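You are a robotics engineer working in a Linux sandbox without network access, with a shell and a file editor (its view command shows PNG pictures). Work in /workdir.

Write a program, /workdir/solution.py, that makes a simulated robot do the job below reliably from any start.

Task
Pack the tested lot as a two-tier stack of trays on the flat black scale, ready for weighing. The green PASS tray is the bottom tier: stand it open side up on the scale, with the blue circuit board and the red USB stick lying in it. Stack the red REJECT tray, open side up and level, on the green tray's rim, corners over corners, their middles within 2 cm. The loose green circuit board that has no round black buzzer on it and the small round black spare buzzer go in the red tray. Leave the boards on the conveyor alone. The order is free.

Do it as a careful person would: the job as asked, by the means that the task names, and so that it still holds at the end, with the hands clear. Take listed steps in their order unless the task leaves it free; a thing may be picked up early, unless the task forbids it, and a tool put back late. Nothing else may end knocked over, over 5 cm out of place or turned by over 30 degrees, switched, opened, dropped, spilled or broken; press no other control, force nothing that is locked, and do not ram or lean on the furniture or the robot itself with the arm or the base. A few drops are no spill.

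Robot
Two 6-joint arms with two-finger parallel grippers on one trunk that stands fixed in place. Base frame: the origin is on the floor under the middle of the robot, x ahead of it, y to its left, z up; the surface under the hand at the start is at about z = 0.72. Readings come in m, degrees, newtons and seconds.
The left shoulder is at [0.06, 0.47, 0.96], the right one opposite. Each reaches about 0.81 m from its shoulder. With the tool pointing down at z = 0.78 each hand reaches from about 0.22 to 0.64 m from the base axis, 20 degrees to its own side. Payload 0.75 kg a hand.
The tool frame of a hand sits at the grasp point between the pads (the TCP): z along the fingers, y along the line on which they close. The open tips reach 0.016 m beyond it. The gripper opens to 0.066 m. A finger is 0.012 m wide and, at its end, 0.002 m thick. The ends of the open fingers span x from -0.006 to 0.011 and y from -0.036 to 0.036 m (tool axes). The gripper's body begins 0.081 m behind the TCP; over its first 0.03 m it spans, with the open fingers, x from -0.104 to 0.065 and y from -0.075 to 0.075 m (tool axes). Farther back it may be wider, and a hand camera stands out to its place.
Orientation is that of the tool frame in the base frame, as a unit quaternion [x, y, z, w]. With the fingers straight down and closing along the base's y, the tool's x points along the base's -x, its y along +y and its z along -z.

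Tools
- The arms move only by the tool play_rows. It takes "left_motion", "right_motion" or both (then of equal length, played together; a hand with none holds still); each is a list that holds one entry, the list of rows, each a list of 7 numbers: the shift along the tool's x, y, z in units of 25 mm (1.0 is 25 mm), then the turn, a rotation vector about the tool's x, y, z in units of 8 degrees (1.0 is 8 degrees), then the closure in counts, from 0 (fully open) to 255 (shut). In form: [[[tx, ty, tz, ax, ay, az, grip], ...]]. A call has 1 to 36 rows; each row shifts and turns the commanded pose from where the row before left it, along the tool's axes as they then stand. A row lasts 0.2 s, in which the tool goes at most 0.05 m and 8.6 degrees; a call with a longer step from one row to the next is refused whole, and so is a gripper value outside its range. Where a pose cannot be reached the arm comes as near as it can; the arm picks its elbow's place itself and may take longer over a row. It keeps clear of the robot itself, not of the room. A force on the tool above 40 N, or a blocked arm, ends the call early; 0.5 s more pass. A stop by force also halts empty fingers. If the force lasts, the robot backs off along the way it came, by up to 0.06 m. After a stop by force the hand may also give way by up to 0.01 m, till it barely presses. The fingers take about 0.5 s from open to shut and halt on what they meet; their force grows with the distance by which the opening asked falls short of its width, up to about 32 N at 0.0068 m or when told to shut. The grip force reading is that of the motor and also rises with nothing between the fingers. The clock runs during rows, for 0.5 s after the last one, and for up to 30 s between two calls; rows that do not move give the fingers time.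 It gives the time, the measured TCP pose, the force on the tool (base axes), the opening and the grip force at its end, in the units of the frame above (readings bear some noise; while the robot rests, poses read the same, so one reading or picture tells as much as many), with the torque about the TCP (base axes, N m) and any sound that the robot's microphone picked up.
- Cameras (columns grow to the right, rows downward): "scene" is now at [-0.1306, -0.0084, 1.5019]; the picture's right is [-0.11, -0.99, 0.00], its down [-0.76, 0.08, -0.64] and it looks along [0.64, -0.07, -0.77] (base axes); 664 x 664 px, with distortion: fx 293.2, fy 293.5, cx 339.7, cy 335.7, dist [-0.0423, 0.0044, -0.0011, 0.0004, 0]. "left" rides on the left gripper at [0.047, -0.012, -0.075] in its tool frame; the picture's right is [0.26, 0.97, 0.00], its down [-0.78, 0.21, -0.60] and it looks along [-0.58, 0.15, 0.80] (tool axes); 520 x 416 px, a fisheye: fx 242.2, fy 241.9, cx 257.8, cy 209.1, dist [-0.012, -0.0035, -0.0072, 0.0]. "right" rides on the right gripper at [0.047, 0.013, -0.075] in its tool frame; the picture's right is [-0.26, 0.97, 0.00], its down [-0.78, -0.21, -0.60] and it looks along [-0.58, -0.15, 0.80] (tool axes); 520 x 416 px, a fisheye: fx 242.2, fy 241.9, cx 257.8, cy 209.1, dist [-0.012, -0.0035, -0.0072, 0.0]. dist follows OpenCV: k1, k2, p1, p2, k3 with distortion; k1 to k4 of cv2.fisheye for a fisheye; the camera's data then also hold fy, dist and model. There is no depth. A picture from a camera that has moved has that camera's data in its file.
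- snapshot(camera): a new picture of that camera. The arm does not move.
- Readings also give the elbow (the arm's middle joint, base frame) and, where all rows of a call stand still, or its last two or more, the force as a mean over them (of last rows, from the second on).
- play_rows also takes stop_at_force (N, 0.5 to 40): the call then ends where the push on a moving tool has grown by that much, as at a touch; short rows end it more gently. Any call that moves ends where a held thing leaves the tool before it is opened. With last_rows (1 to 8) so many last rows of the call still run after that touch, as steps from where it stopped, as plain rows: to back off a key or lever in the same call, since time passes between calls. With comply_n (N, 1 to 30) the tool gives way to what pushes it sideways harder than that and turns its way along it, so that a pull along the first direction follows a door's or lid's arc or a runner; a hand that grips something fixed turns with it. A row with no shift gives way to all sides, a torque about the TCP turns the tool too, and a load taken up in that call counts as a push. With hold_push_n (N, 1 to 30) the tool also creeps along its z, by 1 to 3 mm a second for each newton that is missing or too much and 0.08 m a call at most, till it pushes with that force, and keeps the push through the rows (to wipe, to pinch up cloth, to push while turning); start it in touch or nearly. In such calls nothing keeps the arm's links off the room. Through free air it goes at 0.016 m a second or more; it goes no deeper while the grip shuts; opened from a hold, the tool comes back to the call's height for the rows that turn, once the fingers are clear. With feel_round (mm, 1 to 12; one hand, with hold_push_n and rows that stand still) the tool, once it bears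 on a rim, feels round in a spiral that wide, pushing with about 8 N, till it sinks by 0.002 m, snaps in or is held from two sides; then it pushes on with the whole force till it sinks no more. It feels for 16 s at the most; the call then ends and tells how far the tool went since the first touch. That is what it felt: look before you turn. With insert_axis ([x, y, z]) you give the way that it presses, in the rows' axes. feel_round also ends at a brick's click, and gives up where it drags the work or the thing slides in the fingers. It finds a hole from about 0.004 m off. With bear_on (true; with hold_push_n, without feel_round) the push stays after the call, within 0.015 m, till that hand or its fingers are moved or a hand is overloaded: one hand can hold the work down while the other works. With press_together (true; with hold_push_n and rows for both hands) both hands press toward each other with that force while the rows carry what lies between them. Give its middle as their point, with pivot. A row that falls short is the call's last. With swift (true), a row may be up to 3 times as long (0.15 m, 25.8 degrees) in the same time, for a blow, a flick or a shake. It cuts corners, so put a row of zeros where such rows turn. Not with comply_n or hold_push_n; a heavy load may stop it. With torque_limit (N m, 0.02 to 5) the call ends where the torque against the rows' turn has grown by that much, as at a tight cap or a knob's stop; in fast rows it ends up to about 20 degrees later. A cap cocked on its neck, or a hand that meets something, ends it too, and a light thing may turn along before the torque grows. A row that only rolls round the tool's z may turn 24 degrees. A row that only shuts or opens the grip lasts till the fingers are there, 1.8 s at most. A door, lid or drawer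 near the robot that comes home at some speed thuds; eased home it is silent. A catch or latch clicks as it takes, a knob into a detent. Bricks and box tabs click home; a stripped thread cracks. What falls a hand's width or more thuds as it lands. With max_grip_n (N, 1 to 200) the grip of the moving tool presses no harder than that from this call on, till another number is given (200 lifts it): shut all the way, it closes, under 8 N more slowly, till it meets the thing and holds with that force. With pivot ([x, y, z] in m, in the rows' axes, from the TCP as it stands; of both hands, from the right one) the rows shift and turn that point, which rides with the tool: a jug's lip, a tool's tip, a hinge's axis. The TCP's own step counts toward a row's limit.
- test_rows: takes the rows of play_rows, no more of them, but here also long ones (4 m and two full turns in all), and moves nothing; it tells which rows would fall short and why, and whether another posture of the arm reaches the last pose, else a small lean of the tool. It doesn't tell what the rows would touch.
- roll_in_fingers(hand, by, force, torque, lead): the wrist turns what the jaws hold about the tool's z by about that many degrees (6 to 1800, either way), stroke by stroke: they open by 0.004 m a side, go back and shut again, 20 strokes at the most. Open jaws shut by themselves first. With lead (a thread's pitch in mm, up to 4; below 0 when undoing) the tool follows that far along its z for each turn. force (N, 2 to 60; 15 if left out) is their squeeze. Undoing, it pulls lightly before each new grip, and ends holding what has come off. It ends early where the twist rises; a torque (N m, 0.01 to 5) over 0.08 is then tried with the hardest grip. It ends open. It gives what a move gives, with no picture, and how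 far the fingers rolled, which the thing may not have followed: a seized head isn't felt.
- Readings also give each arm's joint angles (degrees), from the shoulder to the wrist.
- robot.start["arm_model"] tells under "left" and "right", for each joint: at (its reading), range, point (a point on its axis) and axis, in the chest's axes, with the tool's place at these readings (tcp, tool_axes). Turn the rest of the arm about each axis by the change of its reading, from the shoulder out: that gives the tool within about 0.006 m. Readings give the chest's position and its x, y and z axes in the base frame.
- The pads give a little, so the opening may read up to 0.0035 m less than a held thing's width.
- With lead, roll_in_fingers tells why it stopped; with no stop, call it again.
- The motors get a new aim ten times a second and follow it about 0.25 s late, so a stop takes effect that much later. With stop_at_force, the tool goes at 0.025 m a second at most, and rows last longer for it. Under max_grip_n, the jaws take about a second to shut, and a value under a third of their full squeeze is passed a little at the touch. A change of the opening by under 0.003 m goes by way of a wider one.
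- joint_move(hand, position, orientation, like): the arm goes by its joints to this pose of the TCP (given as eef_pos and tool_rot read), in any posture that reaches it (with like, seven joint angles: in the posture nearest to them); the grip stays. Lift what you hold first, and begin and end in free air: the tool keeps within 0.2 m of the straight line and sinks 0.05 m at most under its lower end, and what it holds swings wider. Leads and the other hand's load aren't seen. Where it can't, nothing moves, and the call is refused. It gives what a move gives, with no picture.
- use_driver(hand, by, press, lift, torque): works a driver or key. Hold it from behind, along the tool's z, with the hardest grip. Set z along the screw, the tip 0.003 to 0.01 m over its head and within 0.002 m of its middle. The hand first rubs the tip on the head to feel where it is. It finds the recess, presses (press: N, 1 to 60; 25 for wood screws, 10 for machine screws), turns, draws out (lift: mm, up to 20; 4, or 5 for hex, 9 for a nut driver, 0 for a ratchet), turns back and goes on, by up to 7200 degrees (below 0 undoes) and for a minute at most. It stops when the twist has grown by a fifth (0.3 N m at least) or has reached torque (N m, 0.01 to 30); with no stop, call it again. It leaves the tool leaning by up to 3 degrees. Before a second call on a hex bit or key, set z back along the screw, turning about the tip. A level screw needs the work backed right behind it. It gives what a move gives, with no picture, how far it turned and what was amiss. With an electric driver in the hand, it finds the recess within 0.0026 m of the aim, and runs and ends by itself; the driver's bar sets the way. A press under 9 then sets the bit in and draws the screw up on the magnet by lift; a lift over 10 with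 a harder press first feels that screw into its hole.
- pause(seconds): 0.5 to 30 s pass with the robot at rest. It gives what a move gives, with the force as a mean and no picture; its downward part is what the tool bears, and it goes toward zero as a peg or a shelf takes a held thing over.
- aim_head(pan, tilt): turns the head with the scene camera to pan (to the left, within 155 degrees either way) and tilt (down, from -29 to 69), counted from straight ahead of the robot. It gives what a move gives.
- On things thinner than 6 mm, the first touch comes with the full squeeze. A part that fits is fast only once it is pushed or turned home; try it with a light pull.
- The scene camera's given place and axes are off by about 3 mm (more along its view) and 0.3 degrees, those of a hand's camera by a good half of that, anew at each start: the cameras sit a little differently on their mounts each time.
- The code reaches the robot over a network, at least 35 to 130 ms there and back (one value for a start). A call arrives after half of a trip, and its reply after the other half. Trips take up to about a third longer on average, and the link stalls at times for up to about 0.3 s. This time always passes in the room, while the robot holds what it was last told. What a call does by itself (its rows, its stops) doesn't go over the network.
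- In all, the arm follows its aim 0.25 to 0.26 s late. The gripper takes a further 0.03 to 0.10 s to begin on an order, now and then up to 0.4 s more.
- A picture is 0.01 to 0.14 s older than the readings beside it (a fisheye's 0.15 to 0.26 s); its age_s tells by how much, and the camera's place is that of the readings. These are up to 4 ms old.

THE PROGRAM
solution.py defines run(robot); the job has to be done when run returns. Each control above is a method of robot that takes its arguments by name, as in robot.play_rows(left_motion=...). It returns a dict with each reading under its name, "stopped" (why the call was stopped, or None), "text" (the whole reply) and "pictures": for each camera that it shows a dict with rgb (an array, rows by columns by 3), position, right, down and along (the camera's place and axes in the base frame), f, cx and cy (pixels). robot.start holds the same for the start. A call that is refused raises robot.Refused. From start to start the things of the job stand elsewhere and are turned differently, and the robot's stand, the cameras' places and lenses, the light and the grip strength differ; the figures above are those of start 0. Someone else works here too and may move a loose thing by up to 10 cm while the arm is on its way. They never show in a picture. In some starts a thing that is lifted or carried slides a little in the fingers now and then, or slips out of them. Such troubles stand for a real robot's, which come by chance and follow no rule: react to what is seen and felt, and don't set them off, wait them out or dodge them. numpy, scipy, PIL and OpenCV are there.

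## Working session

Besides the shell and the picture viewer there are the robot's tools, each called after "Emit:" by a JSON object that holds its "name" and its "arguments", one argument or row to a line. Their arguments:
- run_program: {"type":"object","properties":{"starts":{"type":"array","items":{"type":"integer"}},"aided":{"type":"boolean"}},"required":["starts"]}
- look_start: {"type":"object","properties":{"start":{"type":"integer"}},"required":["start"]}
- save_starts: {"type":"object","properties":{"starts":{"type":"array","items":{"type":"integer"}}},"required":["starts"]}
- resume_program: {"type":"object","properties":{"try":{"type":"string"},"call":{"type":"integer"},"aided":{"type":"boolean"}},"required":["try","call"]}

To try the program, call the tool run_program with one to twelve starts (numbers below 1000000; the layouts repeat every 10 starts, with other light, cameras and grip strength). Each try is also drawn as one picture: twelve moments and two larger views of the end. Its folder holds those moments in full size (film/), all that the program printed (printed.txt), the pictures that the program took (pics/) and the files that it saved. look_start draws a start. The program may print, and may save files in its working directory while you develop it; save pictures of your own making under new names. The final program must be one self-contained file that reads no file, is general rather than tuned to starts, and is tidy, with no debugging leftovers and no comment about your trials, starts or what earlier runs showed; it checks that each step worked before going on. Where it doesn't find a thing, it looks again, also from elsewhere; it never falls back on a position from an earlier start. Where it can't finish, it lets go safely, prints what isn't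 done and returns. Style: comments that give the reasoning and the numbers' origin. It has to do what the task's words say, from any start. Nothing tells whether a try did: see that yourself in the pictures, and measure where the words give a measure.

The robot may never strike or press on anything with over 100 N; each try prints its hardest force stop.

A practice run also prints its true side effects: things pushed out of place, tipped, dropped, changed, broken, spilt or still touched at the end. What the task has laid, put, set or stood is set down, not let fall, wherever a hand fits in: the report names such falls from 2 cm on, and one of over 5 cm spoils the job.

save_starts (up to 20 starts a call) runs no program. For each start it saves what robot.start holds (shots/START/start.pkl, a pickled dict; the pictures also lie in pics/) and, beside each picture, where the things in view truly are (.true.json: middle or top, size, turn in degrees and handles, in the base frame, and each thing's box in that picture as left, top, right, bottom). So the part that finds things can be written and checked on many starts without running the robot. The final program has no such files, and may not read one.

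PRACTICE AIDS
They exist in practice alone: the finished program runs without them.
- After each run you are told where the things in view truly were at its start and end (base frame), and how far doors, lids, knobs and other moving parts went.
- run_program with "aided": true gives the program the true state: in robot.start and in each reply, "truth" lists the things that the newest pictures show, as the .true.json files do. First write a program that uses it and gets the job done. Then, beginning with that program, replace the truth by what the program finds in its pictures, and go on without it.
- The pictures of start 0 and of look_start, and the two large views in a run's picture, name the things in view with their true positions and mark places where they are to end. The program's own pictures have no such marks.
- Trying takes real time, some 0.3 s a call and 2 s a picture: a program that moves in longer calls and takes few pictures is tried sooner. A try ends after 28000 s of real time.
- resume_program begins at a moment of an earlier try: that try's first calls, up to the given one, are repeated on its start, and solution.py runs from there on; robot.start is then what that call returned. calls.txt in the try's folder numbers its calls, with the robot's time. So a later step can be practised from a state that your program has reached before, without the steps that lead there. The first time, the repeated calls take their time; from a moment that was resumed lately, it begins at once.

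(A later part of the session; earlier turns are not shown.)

Emit:
{"name": "run_program", "arguments": {
  "starts": [63000,63111,63222,63333,63444,63555,63666,63777,63888,63999]
}}

```text
start 63000: the program ran to its end; ended at 467 s after 257 calls; force stops 0; side effects: none; picture: runs/054_start63000/film.png
truly, at the start (base frame, m): pass tray middle [0.38, 0.102, 0.737], turned -90.0 degrees; kitchen scale pan top [0.428, -0.098, 0.738], turned -90.0 degrees; circuit board middle [0.546, 0.141, 0.727], turned -89.0 degrees; pass tray top [0.38, 0.102, 0.723], turned -90.0 degrees; usb stick middle [0.474, -0.226, 0.724], turned 5.0 degrees; reject tray middle [0.378, -0.402, 0.737], turned -90.0 degrees; circuit board without a buzzer middle [0.337, 0.368, 0.726], turned -82.0 degrees; reject tray top [0.378, -0.402, 0.723], turned -90.0 degrees; kitchen scale tare button middle [0.324, -0.153, 0.739], slid to -0.0 (shut 0.0, open 0.002); kitchen scale middle [0.41, -0.098, 0.729], turned -90.0 degrees; number five board carrier middle [0.63, -0.048, 0.733], turned 0.0 degrees; black stop button middle [0.6, 0.33, 0.779], slid to -0.0 (shut 0.0, open 0.005); right switch lead middle [0.774, -0.233, 0.853]; right cylinder cable middle [0.782, -0.191, 0.851]; green start button middle [0.6, 0.39, 0.779], slid to -0.0 (shut 0.0, open 0.005)
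truly, at the end (base frame, m): pass tray middle [0.424, -0.095, 0.755], turned -89.0 degrees; kitchen scale pan top [0.428, -0.098, 0.738], turned -90.0 degrees; pass tray top [0.424, -0.095, 0.741], turned -89.0 degrees; reject tray middle [0.426, -0.094, 0.79], turned 91.0 degrees; circuit board without a buzzer middle [0.421, -0.08, 0.783], turned -1.0 degrees; reject tray top [0.426, -0.094, 0.776], turned 91.0 degrees; spare buzzer middle [0.438, -0.134, 0.782], turned -40.0 degrees; kitchen scale tare button middle [0.324, -0.153, 0.739], slid to -0.0 (shut 0.0, open 0.002); station selector middle [0.6, 0.455, 0.784], turned to 60.0 degrees (shut 0.0, open 120.0); green start button middle [0.6, 0.39, 0.779], slid to -0.0 (shut 0.0, open 0.005); speed dial middle [0.6, 0.525, 0.784], turned to 60.0 degrees (shut 0.0, open 120.0); black stop button middle [0.6, 0.33, 0.779], slid to -0.0 (shut 0.0, open 0.005); direction switch middle [0.6, 0.595, 0.784], turned to 90.0 degrees (shut 0.0, open 90.0); kitchen scale middle [0.41, -0.098, 0.729], turned -90.0 degrees; red emergency stop middle [0.695, 0.335, 0.799], slid to 0.0 (shut 0.0, open 0.008)
truly, parts that move: kitchen scale tare button slides from 0 (shut) to 2 (open) mm: -0 at the start, -0 to -0 on the way, -0 at the end; black stop button slides from 0 (shut) to 5 (open) mm: -0 at the start, -0 to -0 on the way, -0 at the end; green start button slides from 0 (shut) to 5 (open) mm: -0 at the start, -0 to -0 on the way, -0 at the end; station selector turns from 0 (shut) to 120 (open) degrees: 60 at the start, 60 to 60 on the way, 60 at the end; speed dial turns from 0 (shut) to 120 (open) degrees: 60 at the start, 60 to 60 on the way, 60 at the end; direction switch turns from 0 (shut) to 90 (open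) degrees: 90 at the start, 90 to 90 on the way, 90 at the end; main switch turns from 0 (shut) to 90 (open) degrees: 90 at the start, 90 to 90 on the way, 90 at the end; red emergency stop slides from 0 (shut) to 8 (open) mm: 0 at the start, 0 to 0 on the way, 0 at the end
Trying again, as a move was stopped in row 19 (left hand): the held thing left the tool; the commanded pose is now the measured one.

start 63111: the program ran to its end; ended at 371 s after 214 calls; force stops 0; side effects: none; picture: runs/054_start63111/film.png
truly, at the start (base frame, m): pass tray middle [0.354, 0.275, 0.737], turned -91.0 degrees; kitchen scale pan top [0.428, 0.056, 0.738], turned -90.0 degrees; circuit board middle [0.486, 0.192, 0.727], turned 86.0 degrees; pass tray top [0.354, 0.275, 0.723], turned -91.0 degrees; usb stick middle [0.46, -0.325, 0.724], turned -70.0 degrees; reject tray middle [0.35, -0.175, 0.737], turned -90.0 degrees; circuit board without a buzzer middle [0.341, 0.479, 0.726], turned 156.0 degrees; reject tray top [0.35, -0.175, 0.723], turned -90.0 degrees; spare buzzer middle [0.465, -0.251, 0.725], turned -47.0 degrees; kitchen scale tare button middle [0.324, 0.001, 0.739], slid to -0.0 (shut 0.0, open 0.002); black stop button middle [0.6, 0.33, 0.779], slid to -0.0 (shut 0.0, open 0.005); kitchen scale middle [0.41, 0.056, 0.729], turned -90.0 degrees; green start button middle [0.6, 0.39, 0.779], slid to -0.0 (shut 0.0, open 0.005); station selector middle [0.6, 0.455, 0.784], turned to 60.0 degrees (shut 0.0, open 120.0); red emergency stop middle [0.695, 0.335, 0.799], slid to 0.0 (shut 0.0, open 0.008); number five board carrier middle [0.63, 0.106, 0.733], turned 0.0 degrees
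truly, at the end (base frame, m): pass tray middle [0.427, 0.053, 0.755], turned -90.0 degrees; kitchen scale pan top [0.428, 0.056, 0.738], turned -90.0 degrees; pass tray top [0.427, 0.053, 0.741], turned -90.0 degrees; reject tray middle [0.426, 0.053, 0.79], turned -90.0 degrees; circuit board without a buzzer middle [0.425, 0.075, 0.783], turned 179.0 degrees; reject tray top [0.426, 0.053, 0.776], turned -90.0 degrees; spare buzzer middle [0.416, 0.013, 0.782], turned -16.0 degrees; station selector middle [0.6, 0.455, 0.784], turned to 60.0 degrees (shut 0.0, open 120.0); green start button middle [0.6, 0.39, 0.779], slid to -0.0 (shut 0.0, open 0.005); speed dial middle [0.6, 0.525, 0.784], turned to 60.0 degrees (shut 0.0, open 120.0); black stop button middle [0.6, 0.33, 0.779], slid to -0.0 (shut 0.0, open 0.005); direction switch middle [0.6, 0.595, 0.784], turned to 90.0 degrees (shut 0.0, open 90.0)
truly, parts that move: kitchen scale tare button slides from 0 (shut) to 2 (open) mm: -0 at the start, -0 to -0 on the way, -0 at the end; black stop button slides from 0 (shut) to 5 (open) mm: -0 at the start, -0 to -0 on the way, -0 at the end; green start button slides from 0 (shut) to 5 (open) mm: -0 at the start, -0 to -0 on the way, -0 at the end; station selector turns from 0 (shut) to 120 (open) degrees: 60 at the start, 60 to 60 on the way, 60 at the end; red emergency stop slides from 0 (shut) to 8 (open) mm: 0 at the start, 0 to 0 on the way, 0 at the end; speed dial turns from 0 (shut) to 120 (open) degrees: 60 at the start, 60 to 60 on the way, 60 at the end; direction switch turns from 0 (shut) to 90 (open) degrees: 90 at the start, 90 to 90 on the way, 90 at the end; main switch turns from 0 (shut) to 90 (open) degrees: 90 at the start, 90 to 90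 on the way, 90 at the end

start 63222: the program ran to its end; ended at 391 s after 215 calls; force stops 0; side effects: none; picture: runs/054_start63222/film.png
truly, at the start (base frame, m): pass tray middle [0.294, 0.134, 0.737], turned -89.0 degrees; kitchen scale pan top [0.378, -0.082, 0.738], turned -90.0 degrees; circuit board middle [0.457, 0.101, 0.727], turned 148.0 degrees; pass tray top [0.294, 0.134, 0.723], turned -89.0 degrees; usb stick middle [0.575, -0.283, 0.724], turned -105.0 degrees; reject tray middle [0.365, -0.406, 0.737], turned -90.0 degrees; circuit board without a buzzer middle [0.407, 0.346, 0.726], turned -90.0 degrees; reject tray top [0.365, -0.406, 0.723], turned -90.0 degrees; kitchen scale middle [0.36, -0.082, 0.729], turned -90.0 degrees; right switch lead middle [0.724, -0.283, 0.853]; right cylinder cable middle [0.732, -0.241, 0.851]; kitchen scale tare button middle [0.274, -0.137, 0.739], slid to -0.0 (shut 0.0, open 0.002); right fibre loop middle [0.74, -0.34, 0.829]; number five board carrier middle [0.58, -0.032, 0.733], turned 0.0 degrees; right amplifier lead middle [0.736, -0.107, 0.814]; right near clamp jaw middle [0.789, -0.265, 0.87], slid to 0.0003 (shut 0.0, open 0.06)
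truly, at the end (base frame, m): pass tray middle [0.369, -0.081, 0.755], turned -91.0 degrees; kitchen scale pan top [0.378, -0.082, 0.738], turned -90.0 degrees; pass tray top [0.369, -0.081, 0.741], turned -91.0 degrees; reject tray middle [0.37, -0.079, 0.79], turned 89.0 degrees; circuit board without a buzzer middle [0.371, -0.057, 0.783], turned 179.0 degrees; reject tray top [0.37, -0.079, 0.776], turned 89.0 degrees; spare buzzer middle [0.387, -0.115, 0.782], turned -99.0 degrees; station selector middle [0.55, 0.405, 0.784], turned to 60.0 degrees (shut 0.0, open 120.0); speed dial middle [0.55, 0.475, 0.784], turned to 60.0 degrees (shut 0.0, open 120.0); green start button middle [0.55, 0.34, 0.779], slid to -0.0 (shut 0.0, open 0.005); direction switch middle [0.55, 0.545, 0.784], turned to 90.0 degrees (shut 0.0, open 90.0); kitchen scale tare button middle [0.274, -0.137, 0.739], slid to -0.0 (shut 0.0, open 0.002); black stop button middle [0.55, 0.28, 0.779], slid to -0.0 (shut 0.0, open 0.005); kitchen scale middle [0.36, -0.082, 0.729], turned -90.0 degrees; red emergency stop middle [0.645, 0.285, 0.799], slid to 0.0 (shut 0.0, open 0.008); blue spot switch middle [0.645, 0.615, 0.784], turned to 90.0 degrees (shut 0.0, open 90.0)
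truly, parts that move: kitchen scale tare button slides from 0 (shut) to 2 (open) mm: -0 at the start, -0 to -0 on the way, -0 at the end; right near clamp jaw slides from 0 (shut) to 60 (open) mm: 0.3 at the start, 0.3 to 0.3 on the way, 0.3 at the end; speed dial turns from 0 (shut) to 120 (open) degrees: 60 at the start, 60 to 60 on the way, 60 at the end; station selector turns from 0 (shut) to 120 (open) degrees: 60 at the start, 60 to 60 on the way, 60 at the end; direction switch turns from 0 (shut) to 90 (open) degrees: 90 at the start, 90 to 90 on the way, 90 at the end; green start button slides from 0 (shut) to 5 (open) mm: -0 at the start, -0 to -0 on the way, -0 at the end; black stop button slides from 0 (shut) to 5 (open) mm: -0 at the start, -0 to -0 on the way, -0 at the end; main switch turns from 0 (shut) to 90 (open) degrees: 90 at the start, 90 to 90 on the way, 90 at the end

start 63333: the program ran to its end; ended at 384 s after 226 calls; force stops 0; side effects: none; picture: runs/054_start63333/film.png
truly, at the start (base frame, m): pass tray middle [0.294, 0.219, 0.737], turned 76.0 degrees; kitchen scale pan top [0.378, 0.023, 0.738], turned -90.0 degrees; circuit board middle [0.45, 0.228, 0.727], turned 155.0 degrees; pass tray top [0.294, 0.219, 0.723], turned 76.0 degrees; usb stick middle [0.375, -0.301, 0.724], turned 65.0 degrees; reject tray middle [0.3, -0.158, 0.737], turned -90.0 degrees; circuit board without a buzzer middle [0.392, 0.421, 0.726], turned -134.0 degrees; reject tray top [0.3, -0.158, 0.723], turned -90.0 degrees; spare buzzer middle [0.562, -0.117, 0.725], turned 48.0 degrees; black stop button middle [0.55, 0.28, 0.779], slid to -0.0 (shut 0.0, open 0.005); green start button middle [0.55, 0.34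, 0.779], slid to -0.0 (shut 0.0, open 0.005); station selector middle [0.55, 0.405, 0.784], turned to 60.0 degrees (shut 0.0, open 120.0); kitchen scale tare button middle [0.274, -0.032, 0.739], slid to -0.0 (shut 0.0, open 0.002); red emergency stop middle [0.645, 0.285, 0.799], slid to 0.0 (shut 0.0, open 0.008); kitchen scale middle [0.36, 0.023, 0.729], turned -90.0 degrees; speed dial middle [0.55, 0.475, 0.784], turned to 60.0 degrees (shut 0.0, open 120.0)
truly, at the end (base frame, m): pass tray middle [0.373, 0.019, 0.755], turned 90.0 degrees; kitchen scale pan top [0.378, 0.023, 0.738], turned -90.0 degrees; pass tray top [0.373, 0.019, 0.741], turned 90.0 degrees; usb stick middle [0.381, -0.024, 0.746], turned 0.0 degrees; reject tray middle [0.377, 0.021, 0.79], turned -89.0 degrees; circuit board without a buzzer middle [0.373, 0.043, 0.783], turned -180.0 degrees; reject tray top [0.377, 0.021, 0.776], turned -89.0 degrees; spare buzzer middle [0.366, -0.018, 0.782], turned 101.0 degrees; station selector middle [0.55, 0.405, 0.784], turned to 60.0 degrees (shut 0.0, open 120.0); speed dial middle [0.55, 0.475, 0.784], turned to 60.0 degrees (shut 0.0, open 120.0); direction switch middle [0.55, 0.545, 0.784], turned to 90.0 degrees (shut 0.0, open 90.0); green start button middle [0.55, 0.34, 0.779], slid to -0.0 (shut 0.0, open 0.005); black stop button middle [0.55, 0.28, 0.779], slid to -0.0 (shut 0.0, open 0.005); red emergency stop middle [0.645, 0.285, 0.799], slid to 0.0 (shut 0.0, open 0.008); kitchen scale tare button middle [0.274, -0.032, 0.739], slid to -0.0 (shut 0.0, open 0.002); blue spot switch middle [0.645, 0.615, 0.784], turned to 90.0 degrees (shut 0.0, open 90.0)
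truly, parts that move: black stop button slides from 0 (shut) to 5 (open) mm: -0 at the start, -0 to -0 on the way, -0 at the end; green start button slides from 0 (shut) to 5 (open) mm: -0 at the start, -0 to -0 on the way, -0 at the end; station selector turns from 0 (shut) to 120 (open) degrees: 60 at the start, 60 to 60 on the way, 60 at the end; kitchen scale tare button slides from 0 (shut) to 2 (open) mm: -0 at the start, -0 to -0 on the way, -0 at the end; red emergency stop slides from 0 (shut) to 8 (open) mm: 0 at the start, 0 to 0 on the way, 0 at the end; speed dial turns from 0 (shut) to 120 (open) degrees: 60 at the start, 60 to 60 on the way, 60 at the end; direction switch turns from 0 (shut) to 90 (open) degrees: 90 at the start, 90 to 90 on the way, 90 at the end; main switch turns from 0 (shut) to 90 (open) degrees: 90 at the start, 90 to 90 on the way, 90 at the end

start 63444: the program ran to its end; ended at 391 s after 233 calls; force stops 0; side effects: none; picture: runs/054_start63444/film.png
truly, at the start (base frame, m): pass tray middle [0.38, 0.154, 0.737], turned -90.0 degrees; kitchen scale pan top [0.428, -0.046, 0.738], turned -90.0 degrees; circuit board middle [0.495, 0.171, 0.727], turned 0.0 degrees; pass tray top [0.38, 0.154, 0.723], turned -90.0 degrees; usb stick middle [0.571, -0.342, 0.724], turned 155.0 degrees; reject tray middle [0.36, -0.314, 0.737], turned -90.0 degrees; circuit board without a buzzer middle [0.414, 0.321, 0.726], turned 144.0 degrees; reject tray top [0.36, -0.314, 0.723], turned -90.0 degrees; spare buzzer middle [0.55, -0.109, 0.725], turned -87.0 degrees; kitchen scale tare button middle [0.324, -0.101, 0.739], slid to -0.0 (shut 0.0, open 0.002); kitchen scale middle [0.41, -0.046,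 0.729], turned -90.0 degrees; number five board carrier middle [0.63, 0.004, 0.733], turned 0.0 degrees; black stop button middle [0.6, 0.33, 0.779], slid to -0.0 (shut 0.0, open 0.005); green start button middle [0.6, 0.39, 0.779], slid to -0.0 (shut 0.0, open 0.005); right cylinder cable middle [0.782, -0.191, 0.851]; right switch lead middle [0.774, -0.233, 0.853]
truly, at the end (base frame, m): pass tray middle [0.43, -0.052, 0.755], turned -91.0 degrees; kitchen scale pan top [0.428, -0.046, 0.738], turned -90.0 degrees; pass tray top [0.43, -0.052, 0.741], turned -91.0 degrees; reject tray middle [0.43, -0.051, 0.79], turned -91.0 degrees; circuit board without a buzzer middle [0.434, -0.034, 0.783], turned 179.0 degrees; reject tray top [0.43, -0.051, 0.776], turned -91.0 degrees; spare buzzer middle [0.418, -0.091, 0.782], turned -35.0 degrees; kitchen scale tare button middle [0.324, -0.101, 0.739], slid to -0.0 (shut 0.0, open 0.002); station selector middle [0.6, 0.455, 0.784], turned to 60.0 degrees (shut 0.0, open 120.0); green start button middle [0.6, 0.39, 0.779], slid to -0.0 (shut 0.0, open 0.005); speed dial middle [0.6, 0.525, 0.784], turned to 60.0 degrees (shut 0.0, open 120.0); black stop button middle [0.6, 0.33, 0.779], slid to -0.0 (shut 0.0, open 0.005); direction switch middle [0.6, 0.595, 0.784], turned to 90.0 degrees (shut 0.0, open 90.0); kitchen scale middle [0.41, -0.046, 0.729], turned -90.0 degrees
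truly, parts that move: kitchen scale tare button slides from 0 (shut) to 2 (open) mm: -0 at the start, -0 to -0 on the way, -0 at the end; black stop button slides from 0 (shut) to 5 (open) mm: -0 at the start, -0 to -0 on the way, -0 at the end; green start button slides from 0 (shut) to 5 (open) mm: -0 at the start, -0 to -0 on the way, -0 at the end; station selector turns from 0 (shut) to 120 (open) degrees: 60 at the start, 60 to 60 on the way, 60 at the end; speed dial turns from 0 (shut) to 120 (open) degrees: 60 at the start, 60 to 60 on the way, 60 at the end; direction switch turns from 0 (shut) to 90 (open) degrees: 90 at the start, 90 to 90 on the way, 90 at the end; red emergency stop slides from 0 (shut) to 8 (open) mm: 0 at the start, 0 to 0 on the way, 0 at the end; main switch turns from 0 (shut) to 90 (open) degrees: 90 at the start, 90 to 90 on the way, 90 at the end
Trying again, as the buzzer is not where it was seen.

start 63555: the program ran to its end; ended at 377 s after 223 calls; force stops 0; side effects: none; picture: runs/054_start63555/film.png
truly, at the start (base frame, m): pass tray middle [0.304, 0.098, 0.737], turned -175.0 degrees; kitchen scale pan top [0.378, -0.09, 0.738], turned -90.0 degrees; circuit board middle [0.526, 0.157, 0.727], turned 91.0 degrees; pass tray top [0.304, 0.098, 0.723], turned -175.0 degrees; usb stick middle [0.496, -0.336, 0.724], turned -40.0 degrees; reject tray middle [0.331, -0.336, 0.737], turned -90.0 degrees; circuit board without a buzzer middle [0.305, 0.235, 0.726], turned -52.0 degrees; reject tray top [0.331, -0.336, 0.723], turned -90.0 degrees; spare buzzer middle [0.45, -0.24, 0.725], turned 177.0 degrees; kitchen scale middle [0.36, -0.09, 0.729], turned -90.0 degrees; kitchen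 scale tare button middle [0.274, -0.145, 0.739], slid to -0.0 (shut 0.0, open 0.002); right switch lead middle [0.724, -0.233, 0.853]; right cylinder cable middle [0.732, -0.191, 0.851]; right fibre loop middle [0.74, -0.29, 0.829]; number five board carrier middle [0.58, -0.04, 0.733], turned 0.0 degrees; right near clamp jaw middle [0.789, -0.215, 0.87], slid to 0.0003 (shut 0.0, open 0.06)
truly, at the end (base frame, m): pass tray middle [0.375, -0.085, 0.755], turned -90.0 degrees; kitchen scale pan top [0.378, -0.09, 0.738], turned -90.0 degrees; pass tray top [0.375, -0.085, 0.741], turned -90.0 degrees; reject tray middle [0.375, -0.084, 0.79], turned -90.0 degrees; circuit board without a buzzer middle [0.374, -0.065, 0.783], turned -1.0 degrees; reject tray top [0.375, -0.084, 0.776], turned -90.0 degrees; spare buzzer middle [0.363, -0.124, 0.782], turned -152.0 degrees; station selector middle [0.55, 0.455, 0.784], turned to 60.0 degrees (shut 0.0, open 120.0); green start button middle [0.55, 0.39, 0.779], slid to -0.0 (shut 0.0, open 0.005); speed dial middle [0.55, 0.525, 0.784], turned to 60.0 degrees (shut 0.0, open 120.0); kitchen scale tare button middle [0.274, -0.145, 0.739], slid to -0.0 (shut 0.0, open 0.002); black stop button middle [0.55, 0.33, 0.779], slid to -0.0 (shut 0.0, open 0.005); kitchen scale middle [0.36, -0.09, 0.729], turned -90.0 degrees; main switch middle [0.55, 0.665, 0.784], turned to 90.0 degrees (shut 0.0, open 90.0); red emergency stop middle [0.645, 0.335, 0.799], slid to 0.0 (shut 0.0, open 0.008)
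truly, parts that move: kitchen scale tare button slides from 0 (shut) to 2 (open) mm: -0 at the start, -0 to -0 on the way, -0 at the end; right near clamp jaw slides from 0 (shut) to 60 (open) mm: 0.3 at the start, 0.3 to 0.3 on the way, 0.3 at the end; station selector turns from 0 (shut) to 120 (open) degrees: 60 at the start, 60 to 60 on the way, 60 at the end; green start button slides from 0 (shut) to 5 (open) mm: -0 at the start, -0 to -0 on the way, -0 at the end; speed dial turns from 0 (shut) to 120 (open) degrees: 60 at the start, 60 to 60 on the way, 60 at the end; black stop button slides from 0 (shut) to 5 (open) mm: -0 at the start, -0 to -0 on the way, -0 at the end; red emergency stop slides from 0 (shut) to 8 (open) mm: 0 at the start, 0 to 0 on the way, 0 at the end; main switch turns from 0 (shut) to 90 (open) degrees: 90 at the start, 90 to 90 on the way, 90 at the end

start 63666: the program ran to its end; ended at 430 s after 237 calls; force stops 0; side effects: none; picture: runs/054_start63666/film.png
truly, at the start (base frame, m): pass tray middle [0.383, 0.231, 0.737], turned 100.0 degrees; kitchen scale pan top [0.428, 0.041, 0.738], turned -90.0 degrees; circuit board middle [0.546, 0.221, 0.727], turned 145.0 degrees; pass tray top [0.383, 0.231, 0.723], turned 100.0 degrees; usb stick middle [0.52, -0.351, 0.724], turned -8.0 degrees; reject tray middle [0.377, -0.272, 0.737], turned -90.0 degrees; circuit board without a buzzer middle [0.473, 0.396, 0.726], turned -7.0 degrees; reject tray top [0.377, -0.272, 0.723], turned -90.0 degrees; spare buzzer middle [0.526, -0.144, 0.725], turned 100.0 degrees; black stop button middle [0.6, 0.33, 0.779], slid to -0.0 (shut 0.0, open 0.005); green start button middle [0.6, 0.39, 0.779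], slid to -0.0 (shut 0.0, open 0.005); station selector middle [0.6, 0.455, 0.784], turned to 60.0 degrees (shut 0.0, open 120.0); red emergency stop middle [0.695, 0.335, 0.799], slid to 0.0 (shut 0.0, open 0.008); kitchen scale tare button middle [0.324, -0.014, 0.739], slid to -0.0 (shut 0.0, open 0.002); speed dial middle [0.6, 0.525, 0.784], turned to 60.0 degrees (shut 0.0, open 120.0); left switch lead middle [0.774, 0.267, 0.853]
truly, at the end (base frame, m): pass tray middle [0.422, 0.038, 0.755], turned 90.0 degrees; kitchen scale pan top [0.428, 0.041, 0.738], turned -90.0 degrees; pass tray top [0.422, 0.038, 0.741], turned 90.0 degrees; usb stick middle [0.417, -0.007, 0.746], turned 1.0 degrees; reject tray middle [0.422, 0.039, 0.79], turned -90.0 degrees; circuit board without a buzzer middle [0.424, 0.06, 0.783], turned 0.0 degrees; reject tray top [0.422, 0.039, 0.776], turned -90.0 degrees; spare buzzer middle [0.413, 0.002, 0.782], turned 131.0 degrees; station selector middle [0.6, 0.455, 0.784], turned to 60.0 degrees (shut 0.0, open 120.0); green start button middle [0.6, 0.39, 0.779], slid to -0.0 (shut 0.0, open 0.005); speed dial middle [0.6, 0.525, 0.784], turned to 60.0 degrees (shut 0.0, open 120.0); black stop button middle [0.6, 0.33, 0.779], slid to -0.0 (shut 0.0, open 0.005); direction switch middle [0.6, 0.595, 0.784], turned to 90.0 degrees (shut 0.0, open 90.0); kitchen scale tare button middle [0.324, -0.014, 0.739], slid to -0.0 (shut 0.0, open 0.002)
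truly, parts that move: black stop button slides from 0 (shut) to 5 (open) mm: -0 at the start, -0 to -0 on the way, -0 at the end; green start button slides from 0 (shut) to 5 (open) mm: -0 at the start, -0 to -0 on the way, -0 at the end; station selector turns from 0 (shut) to 120 (open) degrees: 60 at the start, 60 to 60 on the way, 60 at the end; red emergency stop slides from 0 (shut) to 8 (open) mm: 0 at the start, 0 to 0 on the way, 0 at the end; kitchen scale tare button slides from 0 (shut) to 2 (open) mm: -0 at the start, -0 to -0 on the way, -0 at the end; speed dial turns from 0 (shut) to 120 (open) degrees: 60 at the start, 60 to 60 on the way, 60 at the end; direction switch turns from 0 (shut) to 90 (open) degrees: 90 at the start, 90 to 90 on the way, 90 at the end; main switch turns from 0 (shut) to 90 (open) degrees: 90 at the start, 90 to 90 on the way, 90 at the end

start 63777: the program ran to its end; ended at 372 s after 217 calls; force stops 0; side effects: none; picture: runs/054_start63777/film.png
truly, at the start (base frame, m): pass tray middle [0.363, 0.213, 0.737], turned -174.0 degrees; kitchen scale pan top [0.378, -0.116, 0.738], turned -90.0 degrees; circuit board middle [0.468, 0.099, 0.727], turned 90.0 degrees; pass tray top [0.363, 0.213, 0.723], turned -174.0 degrees; usb stick middle [0.514, -0.249, 0.724], turned -29.0 degrees; reject tray middle [0.346, -0.367, 0.737], turned -90.0 degrees; circuit board without a buzzer middle [0.368, 0.357, 0.726], turned 174.0 degrees; reject tray top [0.346, -0.367, 0.723], turned -90.0 degrees; spare buzzer middle [0.462, -0.26, 0.725], turned 29.0 degrees; kitchen scale tare button middle [0.274, -0.171, 0.739], slid to -0.0 (shut 0.0, open 0.002); kitchen scale middle [0.36, -0.116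, 0.729], turned -90.0 degrees; number five board carrier middle [0.58, -0.066, 0.733], turned 0.0 degrees; black stop button middle [0.55, 0.28, 0.779], slid to -0.0 (shut 0.0, open 0.005); right switch lead middle [0.724, -0.283, 0.853]; right cylinder cable middle [0.732, -0.241, 0.851]; green start button middle [0.55, 0.34, 0.779], slid to -0.0 (shut 0.0, open 0.005)
truly, at the end (base frame, m): pass tray middle [0.37, -0.111, 0.755], turned 90.0 degrees; kitchen scale pan top [0.378, -0.116, 0.738], turned -90.0 degrees; pass tray top [0.37, -0.111, 0.741], turned 90.0 degrees; reject tray middle [0.37, -0.109, 0.79], turned 90.0 degrees; circuit board without a buzzer middle [0.37, -0.092, 0.783], turned 180.0 degrees; reject tray top [0.37, -0.109, 0.776], turned 90.0 degrees; spare buzzer middle [0.357, -0.151, 0.782], turned 46.0 degrees; kitchen scale tare button middle [0.274, -0.171, 0.739], slid to -0.0 (shut 0.0, open 0.002); station selector middle [0.55, 0.405, 0.784], turned to 60.0 degrees (shut 0.0, open 120.0); speed dial middle [0.55, 0.475, 0.784], turned to 60.0 degrees (shut 0.0, open 120.0); green start button middle [0.55, 0.34, 0.779], slid to -0.0 (shut 0.0, open 0.005); direction switch middle [0.55, 0.545, 0.784], turned to 90.0 degrees (shut 0.0, open 90.0); black stop button middle [0.55, 0.28, 0.779], slid to -0.0 (shut 0.0, open 0.005); kitchen scale middle [0.36, -0.116, 0.729], turned -90.0 degrees; red emergency stop middle [0.645, 0.285, 0.799], slid to 0.0 (shut 0.0, open 0.008); blue spot switch middle [0.645, 0.615, 0.784], turned to 90.0 degrees (shut 0.0, open 90.0)
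truly, parts that move: kitchen scale tare button slides from 0 (shut) to 2 (open) mm: -0 at the start, -0 to -0 on the way, -0 at the end; black stop button slides from 0 (shut) to 5 (open) mm: -0 at the start, -0 to -0 on the way, -0 at the end; green start button slides from 0 (shut) to 5 (open) mm: -0 at the start, -0 to -0 on the way, -0 at the end; station selector turns from 0 (shut) to 120 (open) degrees: 60 at the start, 60 to 60 on the way, 60 at the end; speed dial turns from 0 (shut) to 120 (open) degrees: 60 at the start, 60 to 60 on the way, 60 at the end; direction switch turns from 0 (shut) to 90 (open) degrees: 90 at the start, 90 to 90 on the way, 90 at the end; red emergency stop slides from 0 (shut) to 8 (open) mm: 0 at the start, 0 to 0 on the way, 0 at the end; right near clamp jaw slides from 0 (shut) to 60 (open) mm: 0.3 at the start, 0.3 to 0.3 on the way, 0.3 at the end

start 63888: the program ran to its end; ended at 400 s after 224 calls; force stops 0; side effects: none; picture: runs/054_start63888/film.png
truly, at the start (base frame, m): pass tray middle [0.298, 0.158, 0.737], turned 100.0 degrees; kitchen scale pan top [0.407, -0.05, 0.738], turned -90.0 degrees; circuit board middle [0.483, 0.155, 0.727], turned 113.0 degrees; pass tray top [0.298, 0.158, 0.723], turned 100.0 degrees; usb stick middle [0.465, -0.292, 0.724], turned -174.0 degrees; reject tray middle [0.299, -0.365, 0.737], turned -90.0 degrees; circuit board without a buzzer middle [0.455, 0.359, 0.726], turned -85.0 degrees; reject tray top [0.299, -0.365, 0.723], turned -90.0 degrees; spare buzzer middle [0.537, -0.135, 0.725], turned 171.0 degrees; kitchen scale tare button middle [0.303, -0.105, 0.739], slid to -0.0 (shut 0.0, open 0.002); kitchen scale middle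 [0.389, -0.05, 0.729], turned -90.0 degrees; black stop button middle [0.55, 0.28, 0.779], slid to -0.0 (shut 0.0, open 0.005); green start button middle [0.55, 0.34, 0.779], slid to -0.0 (shut 0.0, open 0.005); number five board carrier middle [0.609, 0.0, 0.733], turned 0.0 degrees; red emergency stop middle [0.645, 0.285, 0.799], slid to 0.0 (shut 0.0, open 0.008); station selector middle [0.55, 0.405, 0.784], turned to 60.0 degrees (shut 0.0, open 120.0)
truly, at the end (base frame, m): pass tray middle [0.396, -0.047, 0.755], turned 89.0 degrees; kitchen scale pan top [0.407, -0.05, 0.738], turned -90.0 degrees; pass tray top [0.396, -0.047, 0.741], turned 89.0 degrees; reject tray middle [0.396, -0.047, 0.79], turned 89.0 degrees; circuit board without a buzzer middle [0.397, -0.066, 0.783], turned 180.0 degrees; reject tray top [0.396, -0.047, 0.776], turned 89.0 degrees; spare buzzer middle [0.382, -0.008, 0.782], turned -129.0 degrees; station selector middle [0.55, 0.405, 0.784], turned to 60.0 degrees (shut 0.0, open 120.0); speed dial middle [0.55, 0.475, 0.784], turned to 60.0 degrees (shut 0.0, open 120.0); direction switch middle [0.55, 0.545, 0.784], turned to 90.0 degrees (shut 0.0, open 90.0); green start button middle [0.55, 0.34, 0.779], slid to -0.0 (shut 0.0, open 0.005); black stop button middle [0.55, 0.28, 0.779], slid to -0.0 (shut 0.0, open 0.005); kitchen scale tare button middle [0.303, -0.105, 0.739], slid to -0.0 (shut 0.0, open 0.002); red emergency stop middle [0.645, 0.285, 0.799], slid to 0.0 (shut 0.0, open 0.008); kitchen scale middle [0.389, -0.05, 0.729], turned -90.0 degrees; blue spot switch middle [0.645, 0.615, 0.784], turned to 90.0 degrees (shut 0.0, open 90.0)
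truly, parts that move: kitchen scale tare button slides from 0 (shut) to 2 (open) mm: -0 at the start, -0 to -0 on the way, -0 at the end; black stop button slides from 0 (shut) to 5 (open) mm: -0 at the start, -0 to -0 on the way, -0 at the end; green start button slides from 0 (shut) to 5 (open) mm: -0 at the start, -0 to -0 on the way, -0 at the end; red emergency stop slides from 0 (shut) to 8 (open) mm: 0 at the start, 0 to 0 on the way, 0 at the end; station selector turns from 0 (shut) to 120 (open) degrees: 60 at the start, 60 to 60 on the way, 60 at the end; speed dial turns from 0 (shut) to 120 (open) degrees: 60 at the start, 60 to 60 on the way, 60 at the end; direction switch turns from 0 (shut) to 90 (open) degrees: 90 at the start, 90 to 90 on the way, 90 at the end; main switch turns from 0 (shut) to 90 (open) degrees: 90 at the start, 90 to 90 on the way, 90 at the end

start 63999: the program ran to its end; ended at 378 s after 216 calls; force stops 0; side effects: none; picture: runs/054_start63999/film.png
truly, at the start (base frame, m): pass tray middle [0.347, 0.221, 0.737], turned -107.0 degrees; kitchen scale pan top [0.395, 0.0, 0.738], turned -90.0 degrees; circuit board middle [0.597, 0.196, 0.727], turned -130.0 degrees; pass tray top [0.347, 0.221, 0.723], turned -107.0 degrees; usb stick middle [0.568, -0.347, 0.724], turned 168.0 degrees; reject tray middle [0.36, -0.296, 0.737], turned -90.0 degrees; circuit board without a buzzer middle [0.477, 0.331, 0.726], turned 7.0 degrees; reject tray top [0.36, -0.296, 0.723], turned -90.0 degrees; spare buzzer middle [0.401, -0.111, 0.725], turned 0.0 degrees; black stop button middle [0.6, 0.33, 0.779], slid to -0.0 (shut 0.0, open 0.005); green start button middle [0.6, 0.39, 0.779], slid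 to -0.0 (shut 0.0, open 0.005); station selector middle [0.6, 0.455, 0.784], turned to 60.0 degrees (shut 0.0, open 120.0); red emergency stop middle [0.695, 0.335, 0.799], slid to 0.0 (shut 0.0, open 0.008); kitchen scale tare button middle [0.291, -0.055, 0.739], slid to -0.0 (shut 0.0, open 0.002); kitchen scale middle [0.377, 0.0, 0.729], turned -90.0 degrees; speed dial middle [0.6, 0.525, 0.784], turned to 60.0 degrees (shut 0.0, open 120.0)
truly, at the end (base frame, m): pass tray middle [0.391, -0.004, 0.755], turned -90.0 degrees; kitchen scale pan top [0.395, 0.0, 0.738], turned -90.0 degrees; pass tray top [0.391, -0.004, 0.741], turned -90.0 degrees; reject tray middle [0.392, -0.003, 0.79], turned -90.0 degrees; circuit board without a buzzer middle [0.392, 0.015, 0.783], turned 1.0 degrees; reject tray top [0.392, -0.003, 0.776], turned -90.0 degrees; spare buzzer middle [0.405, -0.046, 0.782], turned -2.0 degrees; station selector middle [0.6, 0.455, 0.784], turned to 60.0 degrees (shut 0.0, open 120.0); green start button middle [0.6, 0.39, 0.779], slid to -0.0 (shut 0.0, open 0.005); speed dial middle [0.6, 0.525, 0.784], turned to 60.0 degrees (shut 0.0, open 120.0); black stop button middle [0.6, 0.33, 0.779], slid to -0.0 (shut 0.0, open 0.005); direction switch middle [0.6, 0.595, 0.784], turned to 90.0 degrees (shut 0.0, open 90.0); kitchen scale tare button middle [0.291, -0.055, 0.739], slid to -0.0 (shut 0.0, open 0.002)
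truly, parts that move: black stop button slides from 0 (shut) to 5 (open) mm: -0 at the start, -0 to -0 on the way, -0 at the end; green start button slides from 0 (shut) to 5 (open) mm: -0 at the start, -0 to -0 on the way, -0 at the end; station selector turns from 0 (shut) to 120 (open) degrees: 60 at the start, 60 to 60 on the way, 60 at the end; red emergency stop slides from 0 (shut) to 8 (open) mm: 0 at the start, 0 to 0 on the way, 0 at the end; kitchen scale tare button slides from 0 (shut) to 2 (open) mm: -0 at the start, -0 to -0 on the way, -0 at the end; speed dial turns from 0 (shut) to 120 (open) degrees: 60 at the start, 60 to 60 on the way, 60 at the end; direction switch turns from 0 (shut) to 90 (open) degrees: 90 at the start, 90 to 90 on the way, 90 at the end; main switch turns from 0 (shut) to 90 (open) degrees: 90 at the start, 90 to 90 on the way, 90 at the end
```

```bash
cd /workdir/dev && python3 proof.py 054
```

```text
(no output)
```

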